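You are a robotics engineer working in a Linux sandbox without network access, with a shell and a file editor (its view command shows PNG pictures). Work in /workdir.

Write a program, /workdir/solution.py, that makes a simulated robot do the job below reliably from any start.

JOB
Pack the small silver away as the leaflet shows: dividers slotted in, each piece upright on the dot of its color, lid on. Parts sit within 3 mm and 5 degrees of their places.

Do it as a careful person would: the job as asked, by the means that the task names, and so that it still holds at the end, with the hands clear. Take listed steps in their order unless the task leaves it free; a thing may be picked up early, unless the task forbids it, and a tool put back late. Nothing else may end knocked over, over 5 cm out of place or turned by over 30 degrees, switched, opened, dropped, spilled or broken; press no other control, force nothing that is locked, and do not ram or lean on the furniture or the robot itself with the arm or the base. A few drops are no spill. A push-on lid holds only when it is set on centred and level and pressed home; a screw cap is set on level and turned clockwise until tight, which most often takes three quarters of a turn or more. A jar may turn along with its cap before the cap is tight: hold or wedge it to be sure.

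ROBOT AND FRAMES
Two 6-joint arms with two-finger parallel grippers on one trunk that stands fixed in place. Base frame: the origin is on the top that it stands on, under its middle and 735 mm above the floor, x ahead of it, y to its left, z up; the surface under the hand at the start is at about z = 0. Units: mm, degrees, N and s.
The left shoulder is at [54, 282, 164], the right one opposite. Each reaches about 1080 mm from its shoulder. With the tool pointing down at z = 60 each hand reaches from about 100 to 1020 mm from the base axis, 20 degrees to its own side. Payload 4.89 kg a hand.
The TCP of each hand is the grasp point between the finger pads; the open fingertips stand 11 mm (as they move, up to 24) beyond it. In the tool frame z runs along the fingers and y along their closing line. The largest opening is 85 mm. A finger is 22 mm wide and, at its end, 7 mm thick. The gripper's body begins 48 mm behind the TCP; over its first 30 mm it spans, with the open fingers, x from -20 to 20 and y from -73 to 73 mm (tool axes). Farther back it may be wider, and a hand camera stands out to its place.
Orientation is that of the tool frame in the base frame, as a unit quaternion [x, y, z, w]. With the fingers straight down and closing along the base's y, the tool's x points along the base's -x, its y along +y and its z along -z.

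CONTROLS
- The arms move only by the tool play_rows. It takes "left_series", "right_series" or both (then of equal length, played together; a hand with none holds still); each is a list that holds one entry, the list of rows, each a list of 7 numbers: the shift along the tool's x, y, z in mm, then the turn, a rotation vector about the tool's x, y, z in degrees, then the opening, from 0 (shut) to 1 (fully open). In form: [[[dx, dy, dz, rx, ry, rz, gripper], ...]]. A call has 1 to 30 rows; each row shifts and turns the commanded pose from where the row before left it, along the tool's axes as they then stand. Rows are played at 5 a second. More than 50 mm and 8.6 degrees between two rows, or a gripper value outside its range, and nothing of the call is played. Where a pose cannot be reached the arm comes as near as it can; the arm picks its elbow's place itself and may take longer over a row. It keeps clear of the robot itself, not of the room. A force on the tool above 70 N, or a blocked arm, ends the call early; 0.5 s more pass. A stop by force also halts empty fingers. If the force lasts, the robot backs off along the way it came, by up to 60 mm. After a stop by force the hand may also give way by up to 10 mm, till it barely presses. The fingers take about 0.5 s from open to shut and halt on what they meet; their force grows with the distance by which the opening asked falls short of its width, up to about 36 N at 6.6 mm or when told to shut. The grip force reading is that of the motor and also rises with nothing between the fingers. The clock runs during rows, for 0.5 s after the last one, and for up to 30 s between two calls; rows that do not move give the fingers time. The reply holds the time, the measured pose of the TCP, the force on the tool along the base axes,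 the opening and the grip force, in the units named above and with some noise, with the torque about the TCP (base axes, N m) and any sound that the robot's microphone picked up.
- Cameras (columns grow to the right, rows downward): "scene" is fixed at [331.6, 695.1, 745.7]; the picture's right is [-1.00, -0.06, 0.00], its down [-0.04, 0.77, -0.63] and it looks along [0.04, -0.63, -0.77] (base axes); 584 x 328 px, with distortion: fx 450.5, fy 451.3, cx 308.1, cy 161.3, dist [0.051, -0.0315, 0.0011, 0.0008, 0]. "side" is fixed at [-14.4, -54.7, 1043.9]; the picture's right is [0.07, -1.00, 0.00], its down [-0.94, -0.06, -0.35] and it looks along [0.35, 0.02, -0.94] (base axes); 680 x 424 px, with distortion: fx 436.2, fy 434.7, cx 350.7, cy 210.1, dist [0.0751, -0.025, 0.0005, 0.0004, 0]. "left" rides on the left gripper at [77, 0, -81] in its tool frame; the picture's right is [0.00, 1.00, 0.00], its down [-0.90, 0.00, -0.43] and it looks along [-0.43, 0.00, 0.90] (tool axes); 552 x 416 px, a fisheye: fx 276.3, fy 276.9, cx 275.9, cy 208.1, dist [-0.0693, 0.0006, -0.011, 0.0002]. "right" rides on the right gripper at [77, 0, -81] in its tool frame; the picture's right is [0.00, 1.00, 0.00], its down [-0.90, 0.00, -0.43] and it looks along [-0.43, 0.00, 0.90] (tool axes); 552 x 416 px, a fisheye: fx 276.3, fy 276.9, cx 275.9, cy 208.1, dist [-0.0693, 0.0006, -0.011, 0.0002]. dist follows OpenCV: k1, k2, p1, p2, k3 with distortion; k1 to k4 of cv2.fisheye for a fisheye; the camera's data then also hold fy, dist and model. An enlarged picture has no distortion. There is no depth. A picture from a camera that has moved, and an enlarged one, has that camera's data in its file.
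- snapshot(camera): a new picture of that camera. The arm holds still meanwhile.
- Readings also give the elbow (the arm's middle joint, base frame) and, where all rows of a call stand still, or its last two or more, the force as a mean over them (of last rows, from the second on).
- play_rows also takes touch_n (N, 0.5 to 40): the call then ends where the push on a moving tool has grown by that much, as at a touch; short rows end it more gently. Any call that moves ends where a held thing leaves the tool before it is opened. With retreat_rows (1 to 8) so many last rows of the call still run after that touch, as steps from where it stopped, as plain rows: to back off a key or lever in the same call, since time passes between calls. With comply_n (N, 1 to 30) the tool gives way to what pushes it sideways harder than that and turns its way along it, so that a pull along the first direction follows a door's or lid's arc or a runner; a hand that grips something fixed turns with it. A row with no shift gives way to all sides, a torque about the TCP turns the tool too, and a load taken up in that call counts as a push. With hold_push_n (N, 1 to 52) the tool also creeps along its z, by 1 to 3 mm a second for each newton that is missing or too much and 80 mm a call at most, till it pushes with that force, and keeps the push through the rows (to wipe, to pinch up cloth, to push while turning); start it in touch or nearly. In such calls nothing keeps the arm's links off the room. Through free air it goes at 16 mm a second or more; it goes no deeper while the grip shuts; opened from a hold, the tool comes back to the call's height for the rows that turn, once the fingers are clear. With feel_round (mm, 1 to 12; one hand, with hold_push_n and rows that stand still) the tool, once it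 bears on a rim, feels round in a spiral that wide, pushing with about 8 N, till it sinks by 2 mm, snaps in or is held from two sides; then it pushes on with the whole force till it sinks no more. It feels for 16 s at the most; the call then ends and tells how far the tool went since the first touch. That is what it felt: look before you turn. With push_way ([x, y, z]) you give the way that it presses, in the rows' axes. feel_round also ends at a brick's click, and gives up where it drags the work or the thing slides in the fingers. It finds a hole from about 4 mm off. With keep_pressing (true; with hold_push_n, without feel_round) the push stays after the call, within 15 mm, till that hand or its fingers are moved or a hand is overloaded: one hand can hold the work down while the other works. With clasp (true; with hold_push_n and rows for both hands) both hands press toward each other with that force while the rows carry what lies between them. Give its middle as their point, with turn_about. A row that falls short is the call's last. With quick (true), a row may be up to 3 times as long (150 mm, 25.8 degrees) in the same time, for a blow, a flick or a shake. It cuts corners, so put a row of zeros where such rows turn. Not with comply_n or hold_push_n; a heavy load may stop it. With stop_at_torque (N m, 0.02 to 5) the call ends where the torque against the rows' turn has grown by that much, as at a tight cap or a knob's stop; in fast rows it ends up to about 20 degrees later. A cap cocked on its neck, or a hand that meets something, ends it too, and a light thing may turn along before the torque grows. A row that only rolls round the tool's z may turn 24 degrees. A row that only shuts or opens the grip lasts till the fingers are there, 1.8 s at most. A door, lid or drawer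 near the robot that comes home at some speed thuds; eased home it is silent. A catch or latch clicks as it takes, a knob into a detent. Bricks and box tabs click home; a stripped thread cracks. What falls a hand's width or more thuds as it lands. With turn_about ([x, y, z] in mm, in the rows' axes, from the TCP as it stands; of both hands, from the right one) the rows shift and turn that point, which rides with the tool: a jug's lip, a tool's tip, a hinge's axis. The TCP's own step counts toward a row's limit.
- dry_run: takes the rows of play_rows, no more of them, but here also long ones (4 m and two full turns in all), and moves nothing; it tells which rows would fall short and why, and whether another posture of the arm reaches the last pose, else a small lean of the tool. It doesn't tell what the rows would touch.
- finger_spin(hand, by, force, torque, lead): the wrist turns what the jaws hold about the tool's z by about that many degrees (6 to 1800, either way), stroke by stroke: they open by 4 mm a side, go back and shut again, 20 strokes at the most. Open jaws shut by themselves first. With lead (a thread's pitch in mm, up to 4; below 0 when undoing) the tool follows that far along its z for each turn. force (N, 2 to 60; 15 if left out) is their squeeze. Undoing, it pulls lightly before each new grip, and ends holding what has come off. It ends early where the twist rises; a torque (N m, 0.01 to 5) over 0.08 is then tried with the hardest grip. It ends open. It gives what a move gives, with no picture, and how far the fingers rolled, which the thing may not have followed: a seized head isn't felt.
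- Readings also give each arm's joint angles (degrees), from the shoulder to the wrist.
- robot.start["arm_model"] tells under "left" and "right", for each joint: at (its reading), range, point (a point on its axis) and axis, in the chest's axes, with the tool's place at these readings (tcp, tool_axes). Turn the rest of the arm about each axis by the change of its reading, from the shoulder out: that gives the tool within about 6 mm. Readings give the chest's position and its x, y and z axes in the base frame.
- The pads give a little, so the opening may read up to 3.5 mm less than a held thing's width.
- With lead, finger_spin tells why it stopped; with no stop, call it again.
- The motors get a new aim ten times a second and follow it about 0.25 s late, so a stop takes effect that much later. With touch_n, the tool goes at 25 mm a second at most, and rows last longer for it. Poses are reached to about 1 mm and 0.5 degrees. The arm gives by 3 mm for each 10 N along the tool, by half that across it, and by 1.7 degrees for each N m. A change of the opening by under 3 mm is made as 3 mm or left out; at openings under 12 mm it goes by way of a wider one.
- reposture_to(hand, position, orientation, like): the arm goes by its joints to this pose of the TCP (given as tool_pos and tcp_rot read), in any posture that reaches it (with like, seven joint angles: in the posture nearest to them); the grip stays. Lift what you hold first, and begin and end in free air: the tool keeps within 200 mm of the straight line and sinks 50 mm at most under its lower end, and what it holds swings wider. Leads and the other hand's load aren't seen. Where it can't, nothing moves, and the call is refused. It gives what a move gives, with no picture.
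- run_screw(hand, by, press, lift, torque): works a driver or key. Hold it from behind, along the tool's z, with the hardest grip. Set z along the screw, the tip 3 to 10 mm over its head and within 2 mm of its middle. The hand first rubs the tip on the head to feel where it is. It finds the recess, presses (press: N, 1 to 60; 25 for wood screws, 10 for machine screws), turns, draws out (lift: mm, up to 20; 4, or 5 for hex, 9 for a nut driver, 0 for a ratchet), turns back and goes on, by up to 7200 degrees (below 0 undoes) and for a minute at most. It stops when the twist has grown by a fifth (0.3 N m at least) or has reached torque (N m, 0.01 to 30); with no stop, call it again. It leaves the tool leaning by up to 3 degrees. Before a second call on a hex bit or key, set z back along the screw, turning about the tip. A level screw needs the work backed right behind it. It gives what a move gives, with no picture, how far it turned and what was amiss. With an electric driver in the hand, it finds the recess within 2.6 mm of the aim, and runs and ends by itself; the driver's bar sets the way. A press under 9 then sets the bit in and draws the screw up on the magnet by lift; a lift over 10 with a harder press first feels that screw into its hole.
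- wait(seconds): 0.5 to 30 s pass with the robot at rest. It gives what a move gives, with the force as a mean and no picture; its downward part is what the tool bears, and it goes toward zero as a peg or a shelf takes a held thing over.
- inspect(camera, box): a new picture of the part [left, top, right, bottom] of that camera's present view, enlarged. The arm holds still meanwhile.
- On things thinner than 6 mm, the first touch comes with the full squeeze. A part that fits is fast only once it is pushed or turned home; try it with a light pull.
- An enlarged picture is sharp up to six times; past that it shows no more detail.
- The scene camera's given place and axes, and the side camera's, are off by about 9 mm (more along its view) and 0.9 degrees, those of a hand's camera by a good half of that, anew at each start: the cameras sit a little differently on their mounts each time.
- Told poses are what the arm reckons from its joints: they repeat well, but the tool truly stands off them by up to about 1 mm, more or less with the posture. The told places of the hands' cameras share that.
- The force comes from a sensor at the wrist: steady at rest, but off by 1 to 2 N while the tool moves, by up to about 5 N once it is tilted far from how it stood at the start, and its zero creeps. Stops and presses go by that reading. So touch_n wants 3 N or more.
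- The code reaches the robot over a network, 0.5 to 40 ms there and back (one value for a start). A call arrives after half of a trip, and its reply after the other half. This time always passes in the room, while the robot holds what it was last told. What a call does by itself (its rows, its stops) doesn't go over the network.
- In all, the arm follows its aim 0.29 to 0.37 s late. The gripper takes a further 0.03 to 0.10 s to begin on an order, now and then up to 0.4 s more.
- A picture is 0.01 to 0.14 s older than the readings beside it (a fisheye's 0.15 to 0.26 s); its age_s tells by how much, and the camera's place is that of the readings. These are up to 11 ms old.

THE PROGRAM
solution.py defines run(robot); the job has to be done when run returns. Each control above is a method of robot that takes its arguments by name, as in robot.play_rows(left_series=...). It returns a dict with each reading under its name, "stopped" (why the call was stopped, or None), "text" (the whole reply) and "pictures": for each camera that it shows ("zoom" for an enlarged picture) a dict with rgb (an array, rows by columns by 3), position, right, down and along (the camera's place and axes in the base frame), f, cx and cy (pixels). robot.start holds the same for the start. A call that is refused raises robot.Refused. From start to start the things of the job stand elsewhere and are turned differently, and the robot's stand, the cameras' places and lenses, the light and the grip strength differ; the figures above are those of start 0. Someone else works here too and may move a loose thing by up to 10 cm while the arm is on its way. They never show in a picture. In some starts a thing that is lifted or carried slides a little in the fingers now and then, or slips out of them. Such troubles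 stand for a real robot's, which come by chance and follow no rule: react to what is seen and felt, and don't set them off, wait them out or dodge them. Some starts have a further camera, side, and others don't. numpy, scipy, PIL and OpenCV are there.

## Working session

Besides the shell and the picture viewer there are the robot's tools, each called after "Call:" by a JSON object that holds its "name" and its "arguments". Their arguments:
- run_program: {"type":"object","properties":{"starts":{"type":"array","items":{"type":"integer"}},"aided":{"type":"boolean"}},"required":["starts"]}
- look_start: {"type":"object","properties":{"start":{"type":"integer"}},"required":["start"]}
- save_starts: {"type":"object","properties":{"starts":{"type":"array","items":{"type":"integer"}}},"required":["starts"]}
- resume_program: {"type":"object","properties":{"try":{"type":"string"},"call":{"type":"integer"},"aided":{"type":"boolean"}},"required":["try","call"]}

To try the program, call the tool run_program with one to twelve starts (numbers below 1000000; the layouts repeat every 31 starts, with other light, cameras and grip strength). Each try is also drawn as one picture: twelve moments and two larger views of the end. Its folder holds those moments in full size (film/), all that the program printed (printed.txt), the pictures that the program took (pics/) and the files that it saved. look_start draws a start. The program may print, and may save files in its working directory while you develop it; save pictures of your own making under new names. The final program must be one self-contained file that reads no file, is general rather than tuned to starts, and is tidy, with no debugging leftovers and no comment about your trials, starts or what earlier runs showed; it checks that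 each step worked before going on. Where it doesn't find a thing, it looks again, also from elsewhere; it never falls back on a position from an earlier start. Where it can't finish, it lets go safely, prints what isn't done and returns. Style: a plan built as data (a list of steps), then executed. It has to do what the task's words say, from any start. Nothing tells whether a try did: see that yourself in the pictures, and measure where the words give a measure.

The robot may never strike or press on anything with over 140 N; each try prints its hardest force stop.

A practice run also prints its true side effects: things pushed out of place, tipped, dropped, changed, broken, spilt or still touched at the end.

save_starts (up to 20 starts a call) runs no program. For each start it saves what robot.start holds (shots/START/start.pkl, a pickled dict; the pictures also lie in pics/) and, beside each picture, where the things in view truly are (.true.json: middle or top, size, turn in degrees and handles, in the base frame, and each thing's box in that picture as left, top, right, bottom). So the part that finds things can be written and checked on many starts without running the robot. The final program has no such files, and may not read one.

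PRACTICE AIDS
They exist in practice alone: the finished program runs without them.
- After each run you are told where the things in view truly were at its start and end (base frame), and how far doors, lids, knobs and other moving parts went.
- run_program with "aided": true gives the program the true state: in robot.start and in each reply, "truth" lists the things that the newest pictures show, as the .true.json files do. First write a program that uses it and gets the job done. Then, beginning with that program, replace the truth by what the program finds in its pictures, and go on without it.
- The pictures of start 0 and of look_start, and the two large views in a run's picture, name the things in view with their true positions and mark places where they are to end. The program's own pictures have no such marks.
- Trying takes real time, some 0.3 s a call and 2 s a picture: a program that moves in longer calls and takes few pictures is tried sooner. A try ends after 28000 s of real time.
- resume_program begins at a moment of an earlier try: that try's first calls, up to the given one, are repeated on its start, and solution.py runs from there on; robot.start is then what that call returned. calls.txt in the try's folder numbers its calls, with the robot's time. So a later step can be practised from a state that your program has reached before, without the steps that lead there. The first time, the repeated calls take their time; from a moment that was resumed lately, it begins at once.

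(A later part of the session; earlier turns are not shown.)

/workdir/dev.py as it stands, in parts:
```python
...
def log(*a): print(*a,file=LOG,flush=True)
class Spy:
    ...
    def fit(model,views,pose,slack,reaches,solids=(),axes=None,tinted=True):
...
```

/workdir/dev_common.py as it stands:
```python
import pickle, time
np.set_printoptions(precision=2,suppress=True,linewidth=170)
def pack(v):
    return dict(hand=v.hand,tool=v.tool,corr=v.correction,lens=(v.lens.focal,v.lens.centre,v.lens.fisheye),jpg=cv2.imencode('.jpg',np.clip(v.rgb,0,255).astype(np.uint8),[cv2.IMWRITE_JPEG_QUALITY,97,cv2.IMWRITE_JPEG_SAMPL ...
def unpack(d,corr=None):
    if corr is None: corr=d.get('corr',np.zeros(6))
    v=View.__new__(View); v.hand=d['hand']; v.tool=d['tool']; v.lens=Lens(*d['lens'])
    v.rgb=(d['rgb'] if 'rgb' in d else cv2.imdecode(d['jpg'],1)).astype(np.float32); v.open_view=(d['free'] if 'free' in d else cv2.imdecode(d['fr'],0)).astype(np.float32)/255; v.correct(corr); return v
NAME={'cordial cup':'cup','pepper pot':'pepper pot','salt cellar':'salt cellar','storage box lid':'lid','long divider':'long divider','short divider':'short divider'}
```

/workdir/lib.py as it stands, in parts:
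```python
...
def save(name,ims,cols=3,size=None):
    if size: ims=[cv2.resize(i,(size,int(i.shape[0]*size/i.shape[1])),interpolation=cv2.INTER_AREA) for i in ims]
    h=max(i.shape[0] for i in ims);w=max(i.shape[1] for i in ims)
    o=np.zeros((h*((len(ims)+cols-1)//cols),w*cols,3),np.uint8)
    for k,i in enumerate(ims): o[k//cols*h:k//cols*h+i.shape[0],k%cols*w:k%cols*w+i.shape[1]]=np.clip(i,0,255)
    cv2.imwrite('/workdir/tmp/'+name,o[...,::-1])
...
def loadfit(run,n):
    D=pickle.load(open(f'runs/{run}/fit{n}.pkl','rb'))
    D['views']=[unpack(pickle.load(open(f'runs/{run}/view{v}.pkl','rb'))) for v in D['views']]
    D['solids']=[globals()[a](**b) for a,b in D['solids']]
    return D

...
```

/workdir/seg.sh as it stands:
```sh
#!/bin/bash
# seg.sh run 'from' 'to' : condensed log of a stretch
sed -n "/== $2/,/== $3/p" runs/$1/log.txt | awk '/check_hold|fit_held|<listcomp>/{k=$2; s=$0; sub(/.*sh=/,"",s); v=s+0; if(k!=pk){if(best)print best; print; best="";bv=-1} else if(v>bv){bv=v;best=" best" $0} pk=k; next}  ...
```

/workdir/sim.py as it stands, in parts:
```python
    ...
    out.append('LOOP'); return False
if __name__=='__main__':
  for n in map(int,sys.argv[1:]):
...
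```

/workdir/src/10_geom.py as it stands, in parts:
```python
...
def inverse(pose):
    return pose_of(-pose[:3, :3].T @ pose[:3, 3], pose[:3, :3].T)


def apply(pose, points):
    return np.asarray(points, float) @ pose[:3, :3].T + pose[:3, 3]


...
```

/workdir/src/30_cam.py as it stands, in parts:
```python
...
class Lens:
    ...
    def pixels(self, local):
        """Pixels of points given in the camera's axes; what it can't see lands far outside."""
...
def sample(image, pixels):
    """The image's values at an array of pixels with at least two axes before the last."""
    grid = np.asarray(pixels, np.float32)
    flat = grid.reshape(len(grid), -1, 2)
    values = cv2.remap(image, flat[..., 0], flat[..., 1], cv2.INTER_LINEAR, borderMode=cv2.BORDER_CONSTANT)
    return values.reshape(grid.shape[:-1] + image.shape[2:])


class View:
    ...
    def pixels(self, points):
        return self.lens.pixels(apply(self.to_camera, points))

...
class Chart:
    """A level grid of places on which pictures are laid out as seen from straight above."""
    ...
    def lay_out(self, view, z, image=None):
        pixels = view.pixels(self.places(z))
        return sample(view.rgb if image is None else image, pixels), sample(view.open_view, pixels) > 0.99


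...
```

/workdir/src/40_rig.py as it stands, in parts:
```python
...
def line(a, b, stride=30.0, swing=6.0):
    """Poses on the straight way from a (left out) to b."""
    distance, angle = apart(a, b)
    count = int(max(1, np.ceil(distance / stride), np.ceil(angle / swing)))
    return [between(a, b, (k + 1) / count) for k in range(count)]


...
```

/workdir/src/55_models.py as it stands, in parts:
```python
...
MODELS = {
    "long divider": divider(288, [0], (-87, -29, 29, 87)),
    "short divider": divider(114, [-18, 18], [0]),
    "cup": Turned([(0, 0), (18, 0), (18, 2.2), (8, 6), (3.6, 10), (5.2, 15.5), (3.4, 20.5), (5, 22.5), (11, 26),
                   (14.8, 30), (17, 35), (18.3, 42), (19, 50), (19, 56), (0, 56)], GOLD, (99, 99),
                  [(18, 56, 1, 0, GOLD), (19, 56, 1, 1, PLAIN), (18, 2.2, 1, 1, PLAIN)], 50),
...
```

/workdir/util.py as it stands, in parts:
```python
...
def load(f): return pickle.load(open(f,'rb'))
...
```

View /workdir/runs/021_start15/film.png

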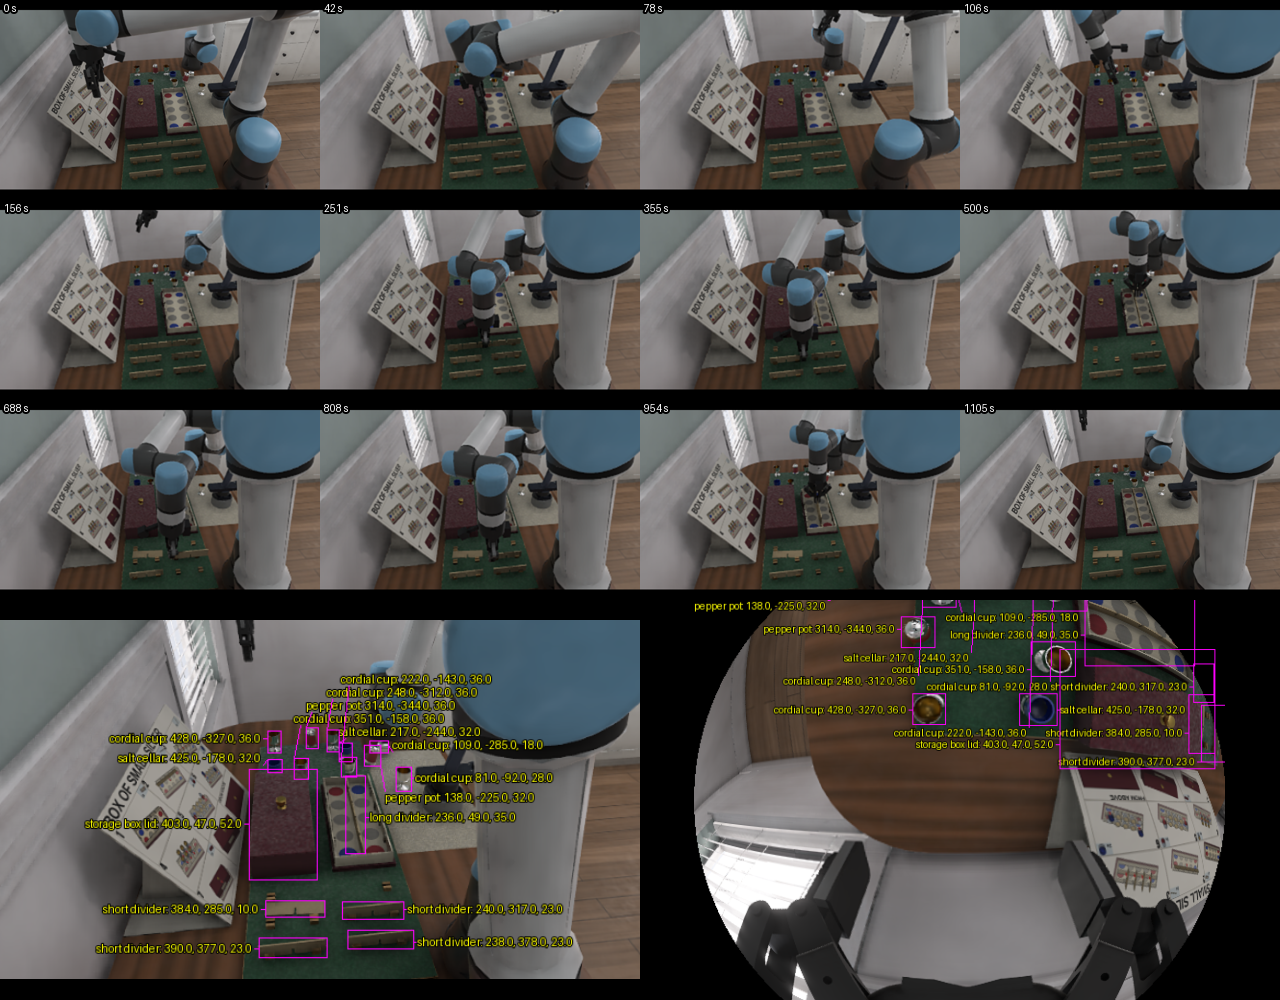

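```bash
cd /workdir && ./seg.sh 021_start5 "pack long" "pack short divider 2" 170 | grep -vE "^(left|right|chest|stopped in)" | head -64
```

```text
== pack long divider 1 of 1 c126 193s
 fit7 c133 measure long divider sh=0.83 at=[315.6 257. 23.2] mv[-0.4 -1. 0.2] 0.3deg t0.3 y179.9 err=[0.6 0. 0.2] tt0 ty0.0
 next_move c133 0.0s long divider [315.64 257.02 23.2 ] tilt 0 -> right cost 0.4/0.0 slant 0 legs 2 goals 1 [235.69 47.46 35.63]
 fit8 c137 confirm long divider sh=0.97 at=[317.7 257.1 23.2] mv[2.1 0.1 0. ] 0.0deg t0.3 y-0.1 err=[2.7 0.1 0.2] tt0 ty0.0
 fit9 c147 confirm long divider sh=1.00 at=[315.6 257.1 23.2] mv[-0. 0.1 0. ] 0.0deg t0.3 y-0.1 err=[0.6 0.1 0.2] tt0 ty0.0
 pick c149 9.1s opening 2.6 F [ 0.2 -0.4 -0.3]
 fit10 c153 check_hold long divider sh=0.79 at=[236.1 47.7 106.7] mv[0.2 0. 0. ] 0.0deg t0.3 y-89.7 err=[1.1 0.7 0.7] tt0 ty-90.0
 call 164 {'touch_n': 5} pos [235.7, 47.5, 63.8] F [0.0, 0.0, 1.8] T [-0.11, -0.01, 0.05] touch []
 lower c164 7.6s short 7.9 goal [235.59 47.21 35.63] -90.05
 call 165 {'hold_push_n': 14} pos [235.9, 47.9, 63.6] F [-1.9, -3.0, 14.6] T [-0.22, 0.05, 0.04] []
 call 166 {'hold_push_n': 7} pos [235.6, 47.2, 63.7] F [0.2, 0.6, 5.4] T [0.36, 0.09, 0.05] []
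 call 167 {'hold_push_n': 14} pos [235.6, 47.3, 63.6] F [0.2, -1.5, 14.2] T [-0.11, 0.04, 0.01] []
 call 168 {'hold_push_n': 7} pos [235.7, 47.8, 63.5] F [-0.7, 0.2, 7.6] T [-0.05, 0.09, 0.02] []
 call 169 {'hold_push_n': 14} pos [236.0, 48.0, 63.5] F [0.5, -0.9, 13.6] T [0.02, 0.04, 0.04] []
 press_home c169 14.3s short 7.6
!! pack long divider 1 of 1: the long divider does not go down
 fit11 c172 check_hold long divider sh=0.83 at=[235.4 46.3 101.7] mv[ 0.2 0. -0. ] 0.0deg t0.2 y-90.0 err=[1.4 1.3 8.7] tt0 ty-90.0
 call 184 {'touch_n': 5} pos [316.5, 256.7, 62.8] F [0.1, 0.0, 0.2] T [0.03, -0.04, 0.01] touch []
 lower c184 6.7s short 19.3 goal [315.64 257.02 23.2 ] -0.05
 call 185 {'hold_push_n': 14} pos [316.6, 257.0, 62.7] F [-0.8, -0.3, 13.3] T [-0.04, -0.2, -0.01] []
 call 186 {'hold_push_n': 7} pos [314.9, 256.7, 57.7] F [-1.1, -1.2, 7.0] T [0.04, -0.16, -0.01] []
 call 187 {'hold_push_n': 14} pos [315.1, 256.8, 51.5] F [0.0, 0.1, 13.0] T [-0.02, 0.32, 0.02] []
 call 188 {'hold_push_n': 7} pos [314.7, 257.3, 51.5] F [-1.4, -0.3, 7.1] T [0.06, 0.2, 0.01] []
 call 189 {'hold_push_n': 14} pos [314.8, 257.5, 51.4] F [-1.9, -0.6, 13.4] T [0.01, 0.08, 0.05] []
 press_home c189 16.2s short 7.9
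 put_back c191 28.3s done
 fit12 c198 measure long divider sh=0.76 at=[315.6 254.1 24.6] mv[ 0.6 -3.3 -6.5] 11.8deg t12.1 y-0.1 err=[ 0.6 -2.9 1.6] tt0 ty0.0
 next_move c198 0.0s long divider [315.64 254.07 24.56] tilt 12 -> right cost 1.1/0.8 slant 0 legs 2 goals 1 [235.69 47.46 35.63]
 fit13 c202 confirm long divider sh=0.90 at=[338.6 254. 24.6] mv[23. -0.1 0. ] 0.0deg t12.1 y-0.1 err=[23.6 -3. 1.6] tt0 ty0.0
!! pack long divider 1 of 1: the long divider is no longer there
 fit14 c208 measure long divider sh=0.91 at=[315.6 257. 22.7] mv[-0. 2.9 -1.9] 11.9deg t0.2 y-0.0 err=[ 0.6 -0. -0.3] tt0 ty0.0
 next_move c208 0.0s long divider [315.6 256.96 22.65] tilt 0 -> right cost 0.4/0.2 slant 0 legs 2 goals 1 [235.69 47.46 35.63]
 fit15 c212 confirm long divider sh=0.97 at=[318.6 257.2 22.7] mv[3. 0.2 0. ] 0.0deg t0.2 y-0.1 err=[ 3.6 0.2 -0.3] tt0 ty0.0
 fit16 c222 confirm long divider sh=1.00 at=[315.6 257.1 22.7] mv[-0. 0.2 0. ] 0.0deg t0.2 y-0.1 err=[ 0.6 0.1 -0.3] tt0 ty0.0
 pick c224 8.8s opening 2.6 F [ 0. 0.2 -0.1]
 fit17 c228 check_hold long divider sh=0.83 at=[237.5 47.3 107.7] mv[0.2 0. 0. ] 0.0deg t0.4 y-89.6 err=[ 0.5 0.3 -0.3] tt0 ty-90.0
 call 239 {'touch_n': 5} pos [235.5, 46.2, 55.4] F [0.5, 0.7, 0.7] T [-0.17, 0.06, 0.02] touch []
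 lower c239 10.1s short -0.8 goal [235.56 46.66 35.63] -90.12
 call 240 {'hold_push_n': 14} pos [235.7, 46.5, 55.3] F [-2.0, -2.9, 15.3] T [-0.28, 0.07, 0.03] []
 press_home c240 2.2s short -0.9
 fit18 c249 measure long divider sh=0.35 at=[235.9 47.5 35.9] mv[ 0.2 -0. 0.3] 0.7deg t0.7 y-90.1 err=[0.9 1.5 0.9] tt0 ty-90.0
 fit19 c255 measure long divider sh=0.42 at=[235.8 47.5 35. ] mv[ 0.1 -0. -0.6] 0.2deg t0.2 y-90.1 err=[0.8 1.5 0. ] tt0 ty-90.0
== pack short divider 1 of 4 c255 309s
 fit20 c261 measure short divider sh=0.88 at=[241.1 317.4 24.4] mv[ 1.1 -0.6 1.4] 0.4deg t0.4 y180.0 err=[1.1 0.4 1.4] tt0 ty0.0
 next_move c261 0.1s short divider [241.08 317.44 24.42] tilt 0 -> right cost 3.5/0.1 slant 0 legs 2 goals 1 [235.6 -39.54 35.63]
 fit21 c265 confirm short divider sh=0.97 at=[240.8 317.5 24.4] mv[-0.3 0.1 0. ] 0.0deg t0.4 y-0.1 err=[0.8 0.5 1.4] tt0 ty0.0
 fit22 c275 confirm short divider sh=0.95 at=[238.8 317.6 24.4] mv[-2. 0.1 0. ] 0.0deg t0.4 y-0.1 err=[-1.2 0.6 1.4] tt0 ty0.0
!! STOP 277 stopped in row 6 (right hand): the held thing left the tool; the commanded pose is now the measured one
STOP 277 time: 429.6
!! pack short divider 1 of 4: the right arm was stopped in row 6 (right hand): the held thing left the tool; the commanded pose is now the measured one
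 stock2 c288 3 ['short divider']
 candidates c288 0.9s short divider [240. 378. 23.]0! [390. 376. 23.]0! [238. 316. 23.]0! [388. 316. 23.]0! [174. -28. 23.]0! [176. 138. 23.]0! [230. 192. 23.]0! [322. 10
 fit23 c294 measure short divider sh=0.88 at=[239.7 317.8 23.3] mv[1.7 1.8 0.3] 0.7deg t0.1 y-0.3 err=[0.7 0.8 0.3] tt0 ty0.0
 next_move c294 0.2s short divider [239.75 317.77 23.3 ] tilt 0 -> right cost 3.3/0.0 slant 0 legs 2 goals 1 [235.6 -39.54 35.63]
 fit24 c298 confirm short divider sh=0.99 at=[239.9 317.8 23.3] mv[0.1 0.1 0. ] 0.0deg t0.1 y-0.3 err=[0.9 0.8 0.3] tt0 ty0.0
 fit25 c308 confirm short divider sh=0.98 at=[239.8 317.8 23.3] mv[-0.1 -0.1 0. ] 0.0deg t0.1 y-0.3 err=[0.8 0.8 0.3] tt0 ty0.0
 pick c310 9.2s opening 2.6 F [ 0.8 0.1 -0.2]
 fit26 c314 check_hold short divider sh=0.75 at=[235.8 -39.3 105.7] mv[0. 0.1 0. ] 0.0deg t0.1 y-0.1 err=[0.8 0.7 0.7] tt0 ty0.0
 call 323 {'touch_n': 5} pos [217.6, -39.9, 56.7] F [0.5, -0.2, 0.6] T [0.04, 0.04, 0.01] touch []
 lower c323 8.5s short 0.1 goal [235.71 -40.35 35.63] -0.11
 call 324 {'hold_push_n': 14} pos [217.8, -39.7, 56.4] F [-0.5, -2.9, 13.6] T [0.0, 0.3, 0.04] []
 press_home c324 2.1s short -0.2
 fit27 c333 measure short divider sh=0.93 at=[235.6 -39.8 25.4] mv[ -0. -0.3 -10.2] 0.1deg t0.1 y-0.1 err=[ 0.6 0.2 -9.6] tt0 ty0.0
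== pack short divider 2 of 4 c333 361s
```

View /workdir/runs/021_start5/film.png

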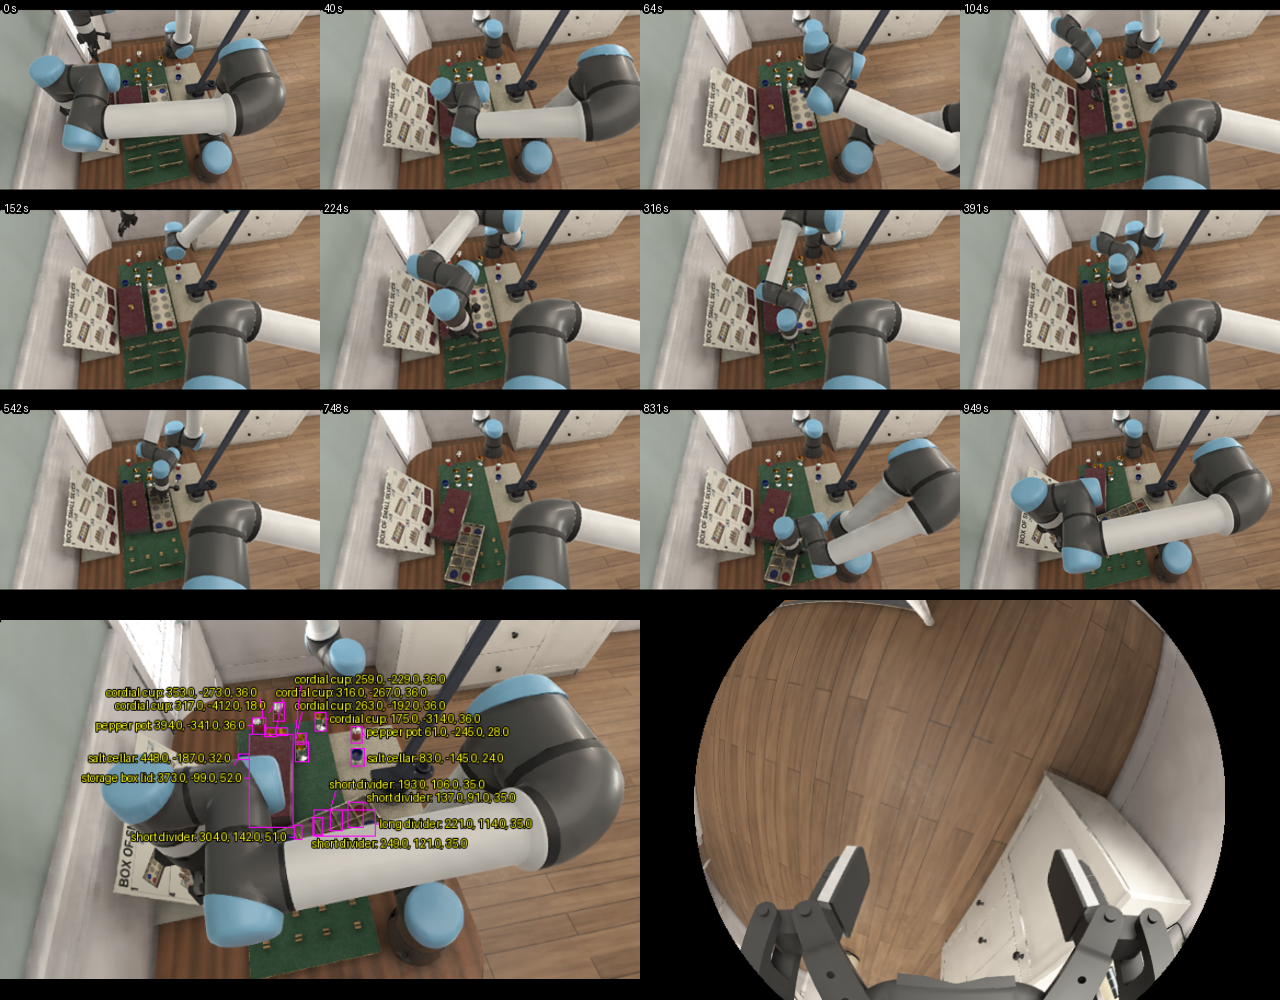

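```bash
cd /workdir && ./seg.sh 021_start5 "pack short divider 2" "take" 170 | grep -vE "^(left|right|chest|stopped in)" | grep -vE "confirm|next_move" | head -56
```

```text
== pack short divider 2 of 4 c333 361s
 fit28 c339 measure short divider sh=0.90 at=[390.6 317.4 23.6] mv[ 0.6 -0.6 0.6] 0.1deg t0.1 y179.9 err=[0.6 0.4 0.6] tt0 ty0.0
 pick c355 8.5s opening 2.6 F [ 0.6 0. -0.2]
 fit31 c359 check_hold short divider sh=0.85 at=[235.6 19.5 107.4] mv[ 0. 0.2 -0. ] 0.0deg t0.2 y-0.1 err=[0.6 0.5 1.4] tt0 ty0.0
 call 370 {'touch_n': 5} pos [218.1, 18.4, 56.0] F [-0.1, 0.5, 0.9] T [-0.06, 0.0, 0.02] touch []
 lower c370 8.3s short 0.6 goal [235.74 18.1 35.63] -0.12
 call 371 {'hold_push_n': 14} pos [218.3, 18.5, 55.8] F [-1.6, -2.9, 13.8] T [-0.07, 0.11, 0.02] []
 press_home c371 1.8s short 0.4
 fit32 c380 measure short divider sh=0.96 at=[235.7 18.2 32.9] mv[-0. -0.3 -2.8] 0.0deg t0.0 y-0.1 err=[ 0.7 0.2 -2.1] tt0 ty0.0
== pack short divider 3 of 4 c380 393s
 fit33 c386 measure short divider sh=0.87 at=[240.9 377.4 23.4] mv[ 0.9 -0.6 0.4] 0.2deg t0.2 y179.9 err=[0.9 0.4 0.4] tt0 ty0.0
 pick c402 9.7s opening 2.6 F [ 0.5 0. -0.4]
 fit36 c406 check_hold short divider sh=0.55 at=[236.6 76.3 107.5] mv[ 0. 0.2 -0. ] 0.0deg t0.1 y-0.1 err=[0.6 0.3 0.5] tt0 ty0.0
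 call 417 {'touch_n': 5} pos [254.1, 76.1, 56.0] F [0.2, -0.5, 1.4] T [0.1, 0.01, 0.02] touch []
 lower c417 10.3s short -0.3 goal [235.87 75.8 35.63] -0.13
 call 418 {'hold_push_n': 14} pos [254.3, 76.3, 55.9] F [-1.2, -1.4, 15.2] T [0.04, 0.12, 0.04] []
 press_home c418 2.1s short -0.4
 fit37 c427 measure short divider sh=0.97 at=[235.7 76.4 31.5] mv[-0. -0.1 -4.1] 0.1deg t0.1 y-0.1 err=[-0.3 0.4 -3.5] tt0 ty0.0
== pack short divider 4 of 4 c427 432s
 fit38 c433 measure short divider sh=0.83 at=[391.2 377.3 23.3] mv[ 1.2 -0.7 0.3] 0.1deg t0.1 y179.9 err=[1.2 0.3 0.3] tt0 ty0.0
 pick c449 11.6s opening 2.6 F [ 0.4 0.3 -0.5]
 fit41 c453 check_hold short divider sh=0.50 at=[235.9 134.8 106.3] mv[0. 0.2 0. ] 0.0deg t0.4 y-0.2 err=[0.9 0.8 2.3] tt3 ty0.0
 call 464 {'touch_n': 5} pos [217.6, 135.3, 79.1] F [0.4, 0.1, 0.9] T [-0.01, 0.05, -0.01] touch []
 lower c464 7.9s short 24.4 goal [235.76 134.35 35.63] -0.14
 call 465 {'hold_push_n': 14} pos [218.4, 135.4, 74.8] F [2.5, -2.4, 11.1] T [-0.07, 0.26, -0.06] []
 call 466 {'hold_push_n': 7} pos [217.6, 134.3, 75.0] F [1.3, 0.4, 7.5] T [0.1, 0.33, -0.02] []
 call 467 {'hold_push_n': 14} pos [218.2, 134.4, 72.8] F [2.3, -0.5, 15.0] T [-0.02, 0.21, 0.01] []
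 call 468 {'hold_push_n': 7} pos [216.6, 134.6, 70.7] F [-0.4, -0.2, 5.0] T [-0.03, -0.18, 0.03] []
 call 469 {'hold_push_n': 14} pos [216.7, 134.6, 70.0] F [-1.3, -0.1, 13.7] T [-0.03, -0.27, 0.0] []
 press_home c469 20.0s short 15.3
!! pack short divider 4 of 4: the short divider does not go down
 fit42 c472 check_hold short divider sh=0.45 at=[237.2 134. 101.2] mv[-0. -0.2 -0. ] 0.0deg t0.4 y-0.2 err=[1.2 0. 3.2] tt11 ty0.0
 call 476 {'touch_n': 5} pos [371.3, 379.8, 124.1] F [-2.9, 1.2, -4.1] T [0.29, 0.31, -0.68] touch []
 lower c476 1.6s short 81.7 goal [390.84 377.35 23.33] -0.07
 call 477 {'hold_push_n': 14} pos [370.3, 380.5, 101.1] F [-6.3, 3.4, -0.3] T [0.02, 0.24, -0.76] []
 call 478 {'hold_push_n': 7} pos [373.1, 377.0, 96.0] F [-6.6, 2.4, 2.4] T [-0.06, 0.22, -0.85] []
 call 479 {'hold_push_n': 14} pos [372.5, 378.0, 92.5] F [-8.8, 3.6, 7.4] T [-0.02, -0.23, -0.77] []
 call 480 {'hold_push_n': 7} pos [373.7, 376.5, 94.7] F [-6.9, 2.2, 3.6] T [-0.03, 0.09, -0.71] []
 call 481 {'hold_push_n': 14} pos [373.3, 377.3, 91.7] F [-8.0, 3.8, 7.2] T [-0.06, -0.2, -0.79] []
 press_home c481 18.2s short 49.3
 put_back c483 28.8s done
 fit43 c490 measure short divider sh=0.11 at=[392. 374.8 69.2] mv[ 1. -2.4 -3.4] 3.7deg t1.6 y-3.5 err=[7. 3.8 4.2] tt13 ty-22.0
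 fit44 c496 measure short divider sh=0.09 at=[391.2 377.8 68.4] mv[ 0.2 0.6 -4.2] 10.6deg t9.7 y-4.9 err=[6.2 6.8 3.4] tt13 ty-22.0
!! pack short divider 4 of 4: a short divider is not where it was
 stock3 c505 3 ['short divider']
 candidates c505 1.0s short divider [294. 150. 23.]0! [408. 432. 23.]0! [258. 228. 23.]0! [368. 302. 23.]0? [278. 272. 23.]0? [344. 252. 23.]0? [290. 298. 23.]0? [338. 40
 fit45 c511 measure short divider sh=0.74 at=[406.7 431. 120.1] mv[-1.3 -1. 97.1] 0.9deg t0.1 y-23.0 err=[21.7 60. 55.1] tt13 ty-22.0
!! pack short divider 4 of 4: the short divider is not between the fingers
 fit48 c536 measure short divider sh=0.13 at=[403.9 432.2 95.5] mv[ -0. 7.7 -24.6] 6.7deg t5.6 y-19.2 err=[18.9 61.2 30.5] tt13 ty-22.0
 fit49 c542 measure short divider sh=0.11 at=[403.8 420.6 120.1] mv[-0.1 -3.9 -0. ] 13.8deg t13.3 y-26.0 err=[18.8 49.6 55.1] tt13 ty-22.0
!! pack short divider 4 of 4: a short divider is not where it was
 stock4 c551 3 ['short divider']
 candidates c551 1.1s short divider [308. 348. 23.]0! [342. 262. 23.]0! [306. 210. 23.]0! [274. 262. 23.]0! [292. 310. 23.]0! [324. 386. 23.]0? [364. 320. 23.]0? [334. 41
 fit50 c557 measure short divider sh=0.66 at=[304.7 346.1 35. ] mv[-3.3 -1.9 12. ] 8.3deg t7.7 y-113.0 err=[-58.3 26.1 -12. ] tt3 ty-23.0
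 call 563 {'touch_n': 5} pos [300.1, 325.8, 56.9] F [-1.1, 0.6, 0.9] T [-0.05, -0.02, 0.02] touch []
!! pack short divider 4 of 4: something is in the way to the short divider
```

```bash
cd /workdir && cat > t14.py <<'E'
from lib import *
ims=[]
for run,n in (('021_start5',31),('021_start5',36),('021_start5',41),('021_start5',42),('021_start5',10),('021_start5',11)):
    D=loadfit(run,n); m=MODELS[D['kind']]; v=D['views'][0]; pose=D['pose']; print(v.rgb.shape,v.lens.focal)
    im=(255*np.clip(v.rgb/255,0,1)**0.7).astype(np.uint8)
    for x in (-1,1):
        for z in (-1,1):
            p=v.pixels(apply(pose,[(x*m.size[0]/2,4,z*15),(x*m.size[0]/2,9,z*15)])); cv2.line(im,tuple(int(a) for a in p[0]),tuple(int(a) for a in p[1]),(255,255,0),1)
    ims.append(im)
save('a.png',ims,6)
E
python3 t14.py; grep -h -A0 -E "^ lower" runs/0{18,19,21}_*/log.txt | grep -E " 3[45]\.[0-9]+ *\]" | awk '{print $5}' | sort -n | tr '\n' ' '
```

```text
(552, 552, 3) [453.4 453.4]
(552, 552, 3) [361.2 361.2]
(552, 552, 3) [448.6 448.6]
(552, 552, 3) [448.6 448.6]
(552, 552, 3) [222.6 222.6]
(552, 552, 3) [222.6 222.6]
-0.9 -0.8 -0.8 -0.7 -0.6 -0.6 -0.5 -0.5 -0.5 -0.5 -0.4 -0.4 -0.4 -0.4 -0.4 -0.4 -0.3 -0.3 -0.3 -0.3 -0.3 -0.2 -0.2 -0.2 -0.2 -0.2 -0.2 -0.2 -0.2 -0.1 -0.1 -0.1 -0.1 -0.1 -0.1 -0.0 -0.0 -0.0 -0.0 -0.0 -0.0 0.1 0.1 0.1 0.1 0.1 0.1 0.1 0.1 0.2 0.2 0.2 0.2 0.2 0.3 0.3 0.4 0.4 0.4 0.5 0.5 0.5 0.6 0.7 0.8 0.8 1.0 1.2 2.5 2.8 2.9 7.9 23.4 24.4 29.6 29.6 29.8 30.0 30.0 30.3 30.3 30.8 
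```

View /workdir/tmp/a.png

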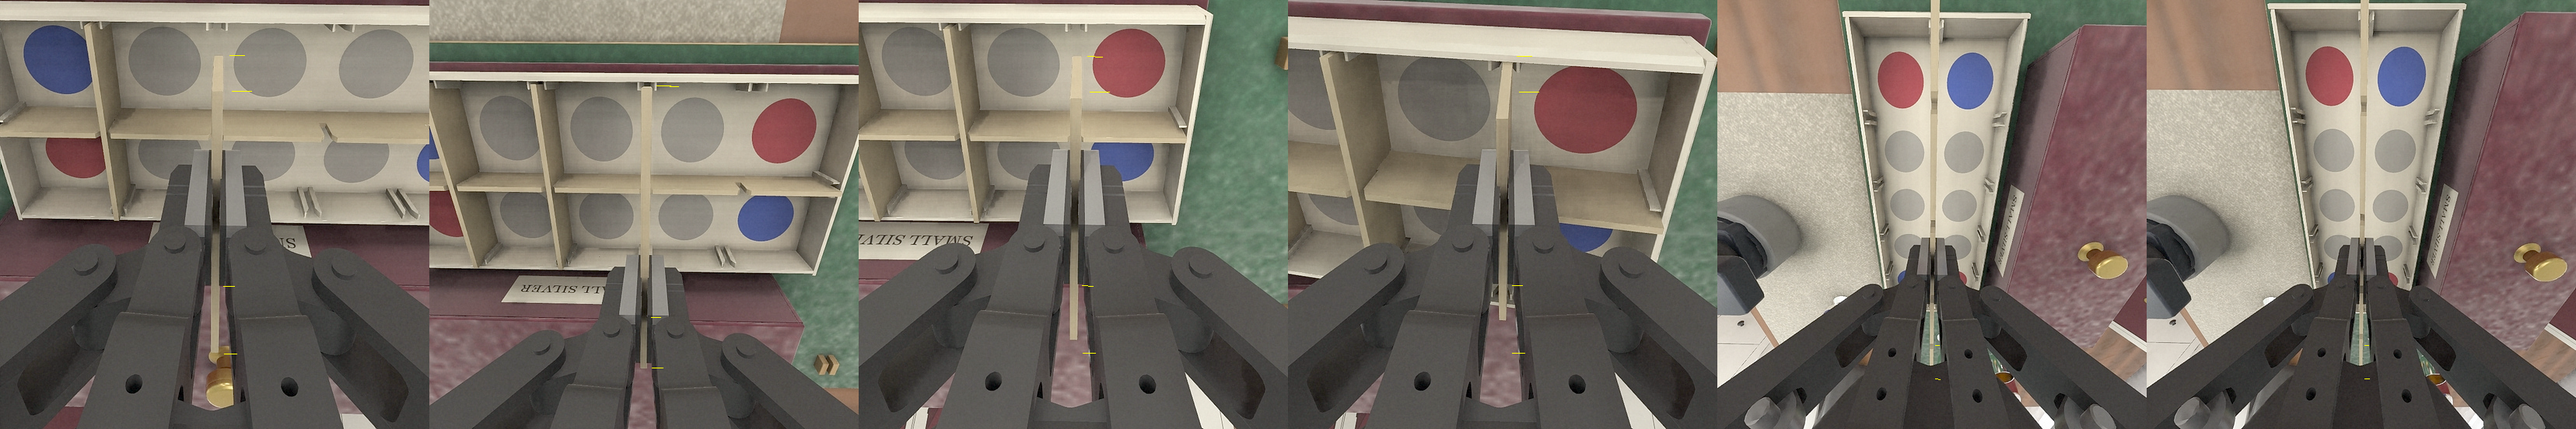

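```bash
cd /workdir && cat > t15.py <<'E'
from lib import *
import re,sys
def cases(kind):
    for run in sorted(glob.glob('runs/0[12][0189]_*')):
        if not os.path.exists(run+'/log.txt') or run[5:8]<'018': continue
        for l in open(run+'/log.txt'):
            m=re.match(r' *fit(\d+) c\d+ check_hold '+kind,l)
            if m: yield run[5:],int(m[1])
import os
if __name__=='__main__':
  ims=[]
  for kind,step in (('long',2),('short',4)):
    for run,n in list(cases(kind))[::step]+[('021_start5',11 if kind=='long' else 41)]:
        D=loadfit(run,n); m=MODELS[D['kind']]; v=D['views'][0]; pose=D['pose']
        s=np.sign(apply(inverse(pose),v.eye)[0])
        x,y=np.meshgrid(np.arange(-110,110,0.16),np.arange(-2.6,2.6,0.16))
        im=sample(v.rgb,v.pixels(apply(pose,np.dstack([s*x,y,0*x+15]))))
        im=(255*np.clip(im/255,0,1)**0.7).astype(np.uint8)
        for t in ((-87,-29,29,87) if kind=='long' else (-57,57)): im[:4,int((t+110)/0.16)-1:int((t+110)/0.16)+2]=(255,255,0)
        cv2.putText(im,f'{run} {n}',(2,20),0,0.4,(255,255,0)); ims.append(im)
  save('a.png',ims,1); print(len(ims))
E
python3 t15.py; grep -h -B3 -A8 "lower.*short 23.4" runs/0{18,19,21}_*/log.txt | cut -c1-150
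```

```text
35
  fit10 c162 check_hold long divider sh=0.65 at=[234.7  -3.4 105.9] moved=[ 0.2 -0.   0. ] 0.0deg tilt=0.5 yaw=-90.2 err=[-0.3  0.6  0.9] ttilt=1 tyaw
 box_in c163 0.1s [-0.13 -0.14  0.  ] 0.00
   call 173 {'touch_n': 5} pos [234.8, -3.1, 79.1] F [0.1, 0.1, 0.2] T [0.01, 0.02, -0.01] touch []
 lower c173 7.9s short 23.4 goal [234.68  -3.31  34.92] -90.05
   call 174 {'hold_push_n': 14} pos [235.2, -2.9, 68.7] F [-1.7, -2.0, 14.6] T [-0.1, 0.09, 0.02]  []
   call 175 {'hold_push_n': 7} pos [234.5, -3.3, 68.8] F [0.4, 1.6, 7.0] T [-0.12, 0.03, 0.0]  []
   call 176 {'hold_push_n': 14} pos [234.7, -3.0, 68.7] F [-0.5, 0.5, 13.8] T [-0.09, 0.09, 0.02]  []
   call 177 {'hold_push_n': 7} pos [234.6, -3.4, 68.7] F [0.5, 2.1, 8.0] T [-0.2, 0.1, 0.03]  []
   call 178 {'hold_push_n': 14} pos [234.8, -3.4, 68.7] F [-0.1, 1.2, 13.2] T [-0.2, 0.15, 0.03]  []
 press_home c178 17.0s short 13.0
!! pack long divider 1 of 1: the long divider does not go down
  fit11 c181 check_hold long divider sh=0.73 at=[234.9  -4.2 101.2] moved=[ 0.5 -0.  -0. ] 0.0deg tilt=0.0 yaw=-90.1 err=[-0.1  0.8  0.2] ttilt=5 tyaw
```

View /workdir/tmp/a.png

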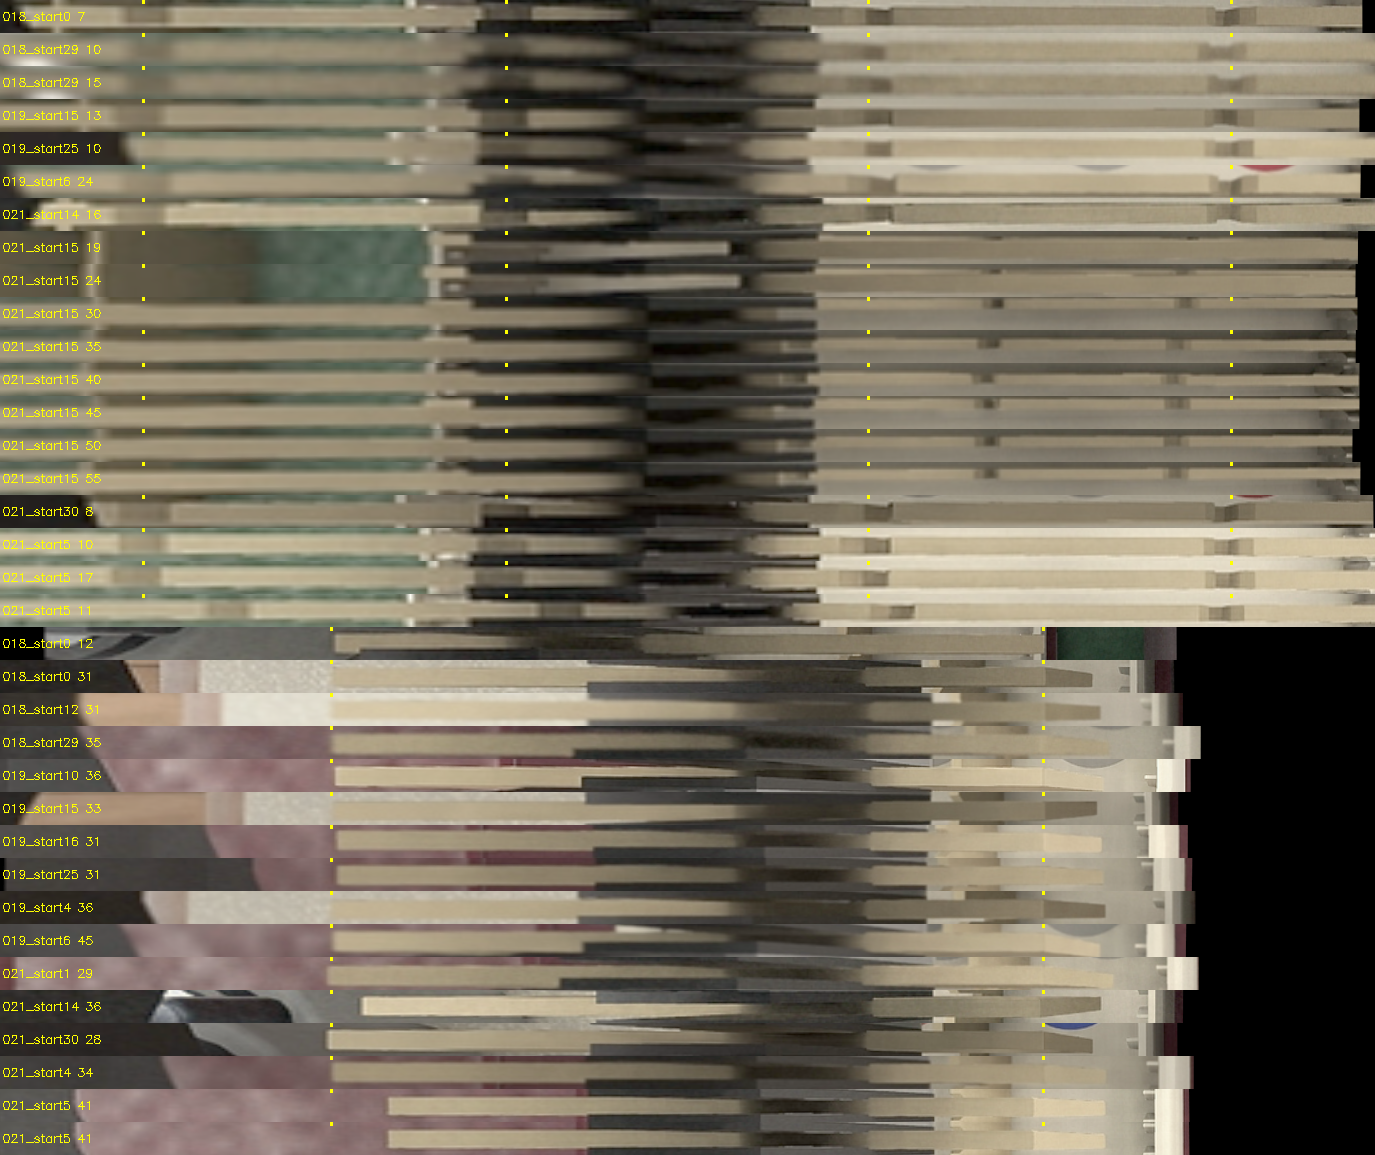

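```bash
cd /workdir && ls runs/021_start15/stock*; cat > t16.py <<'E'
from lib import *
D=pickle.load(open('runs/021_start15/stock3.pkl','rb')); ims=[]
ch=Chart((150,215),(480,410),0.5)
for v in D['views'][:3]:
    v=unpack(v); print(v.eye)
    im,_=ch.lay_out(v,11); im=(255*np.clip(im/255,0,1)**0.7).astype(np.uint8)
    for x in range(160,480,20): cv2.line(im,(int((x-150)*2),0),(int((x-150)*2),6),(255,255,0)); 
    for y in range(220,410,20): cv2.line(im,(0,int((y-215)*2)),(6,int((y-215)*2)),(255,255,0))
    ims.append(im)
D=loadfit('021_start5',33)
for v in D['views']:
    ims.append((255*np.clip(v.rgb/255,0,1)**0.7).astype(np.uint8)[80:470])
D=loadfit('021_start5',7)
ims.append((255*np.clip(D['views'][0].rgb/255,0,1)**0.7).astype(np.uint8)[80:470])
save('a.png',ims,3)
E
python3 t16.py
```

```text
runs/021_start15/stock1.pkl
runs/021_start15/stock2.pkl
runs/021_start15/stock3.pkl
[238.86 231.81 295.17]
[358.34 434.37 292.74]
[293.38 199.46 293.37]
```

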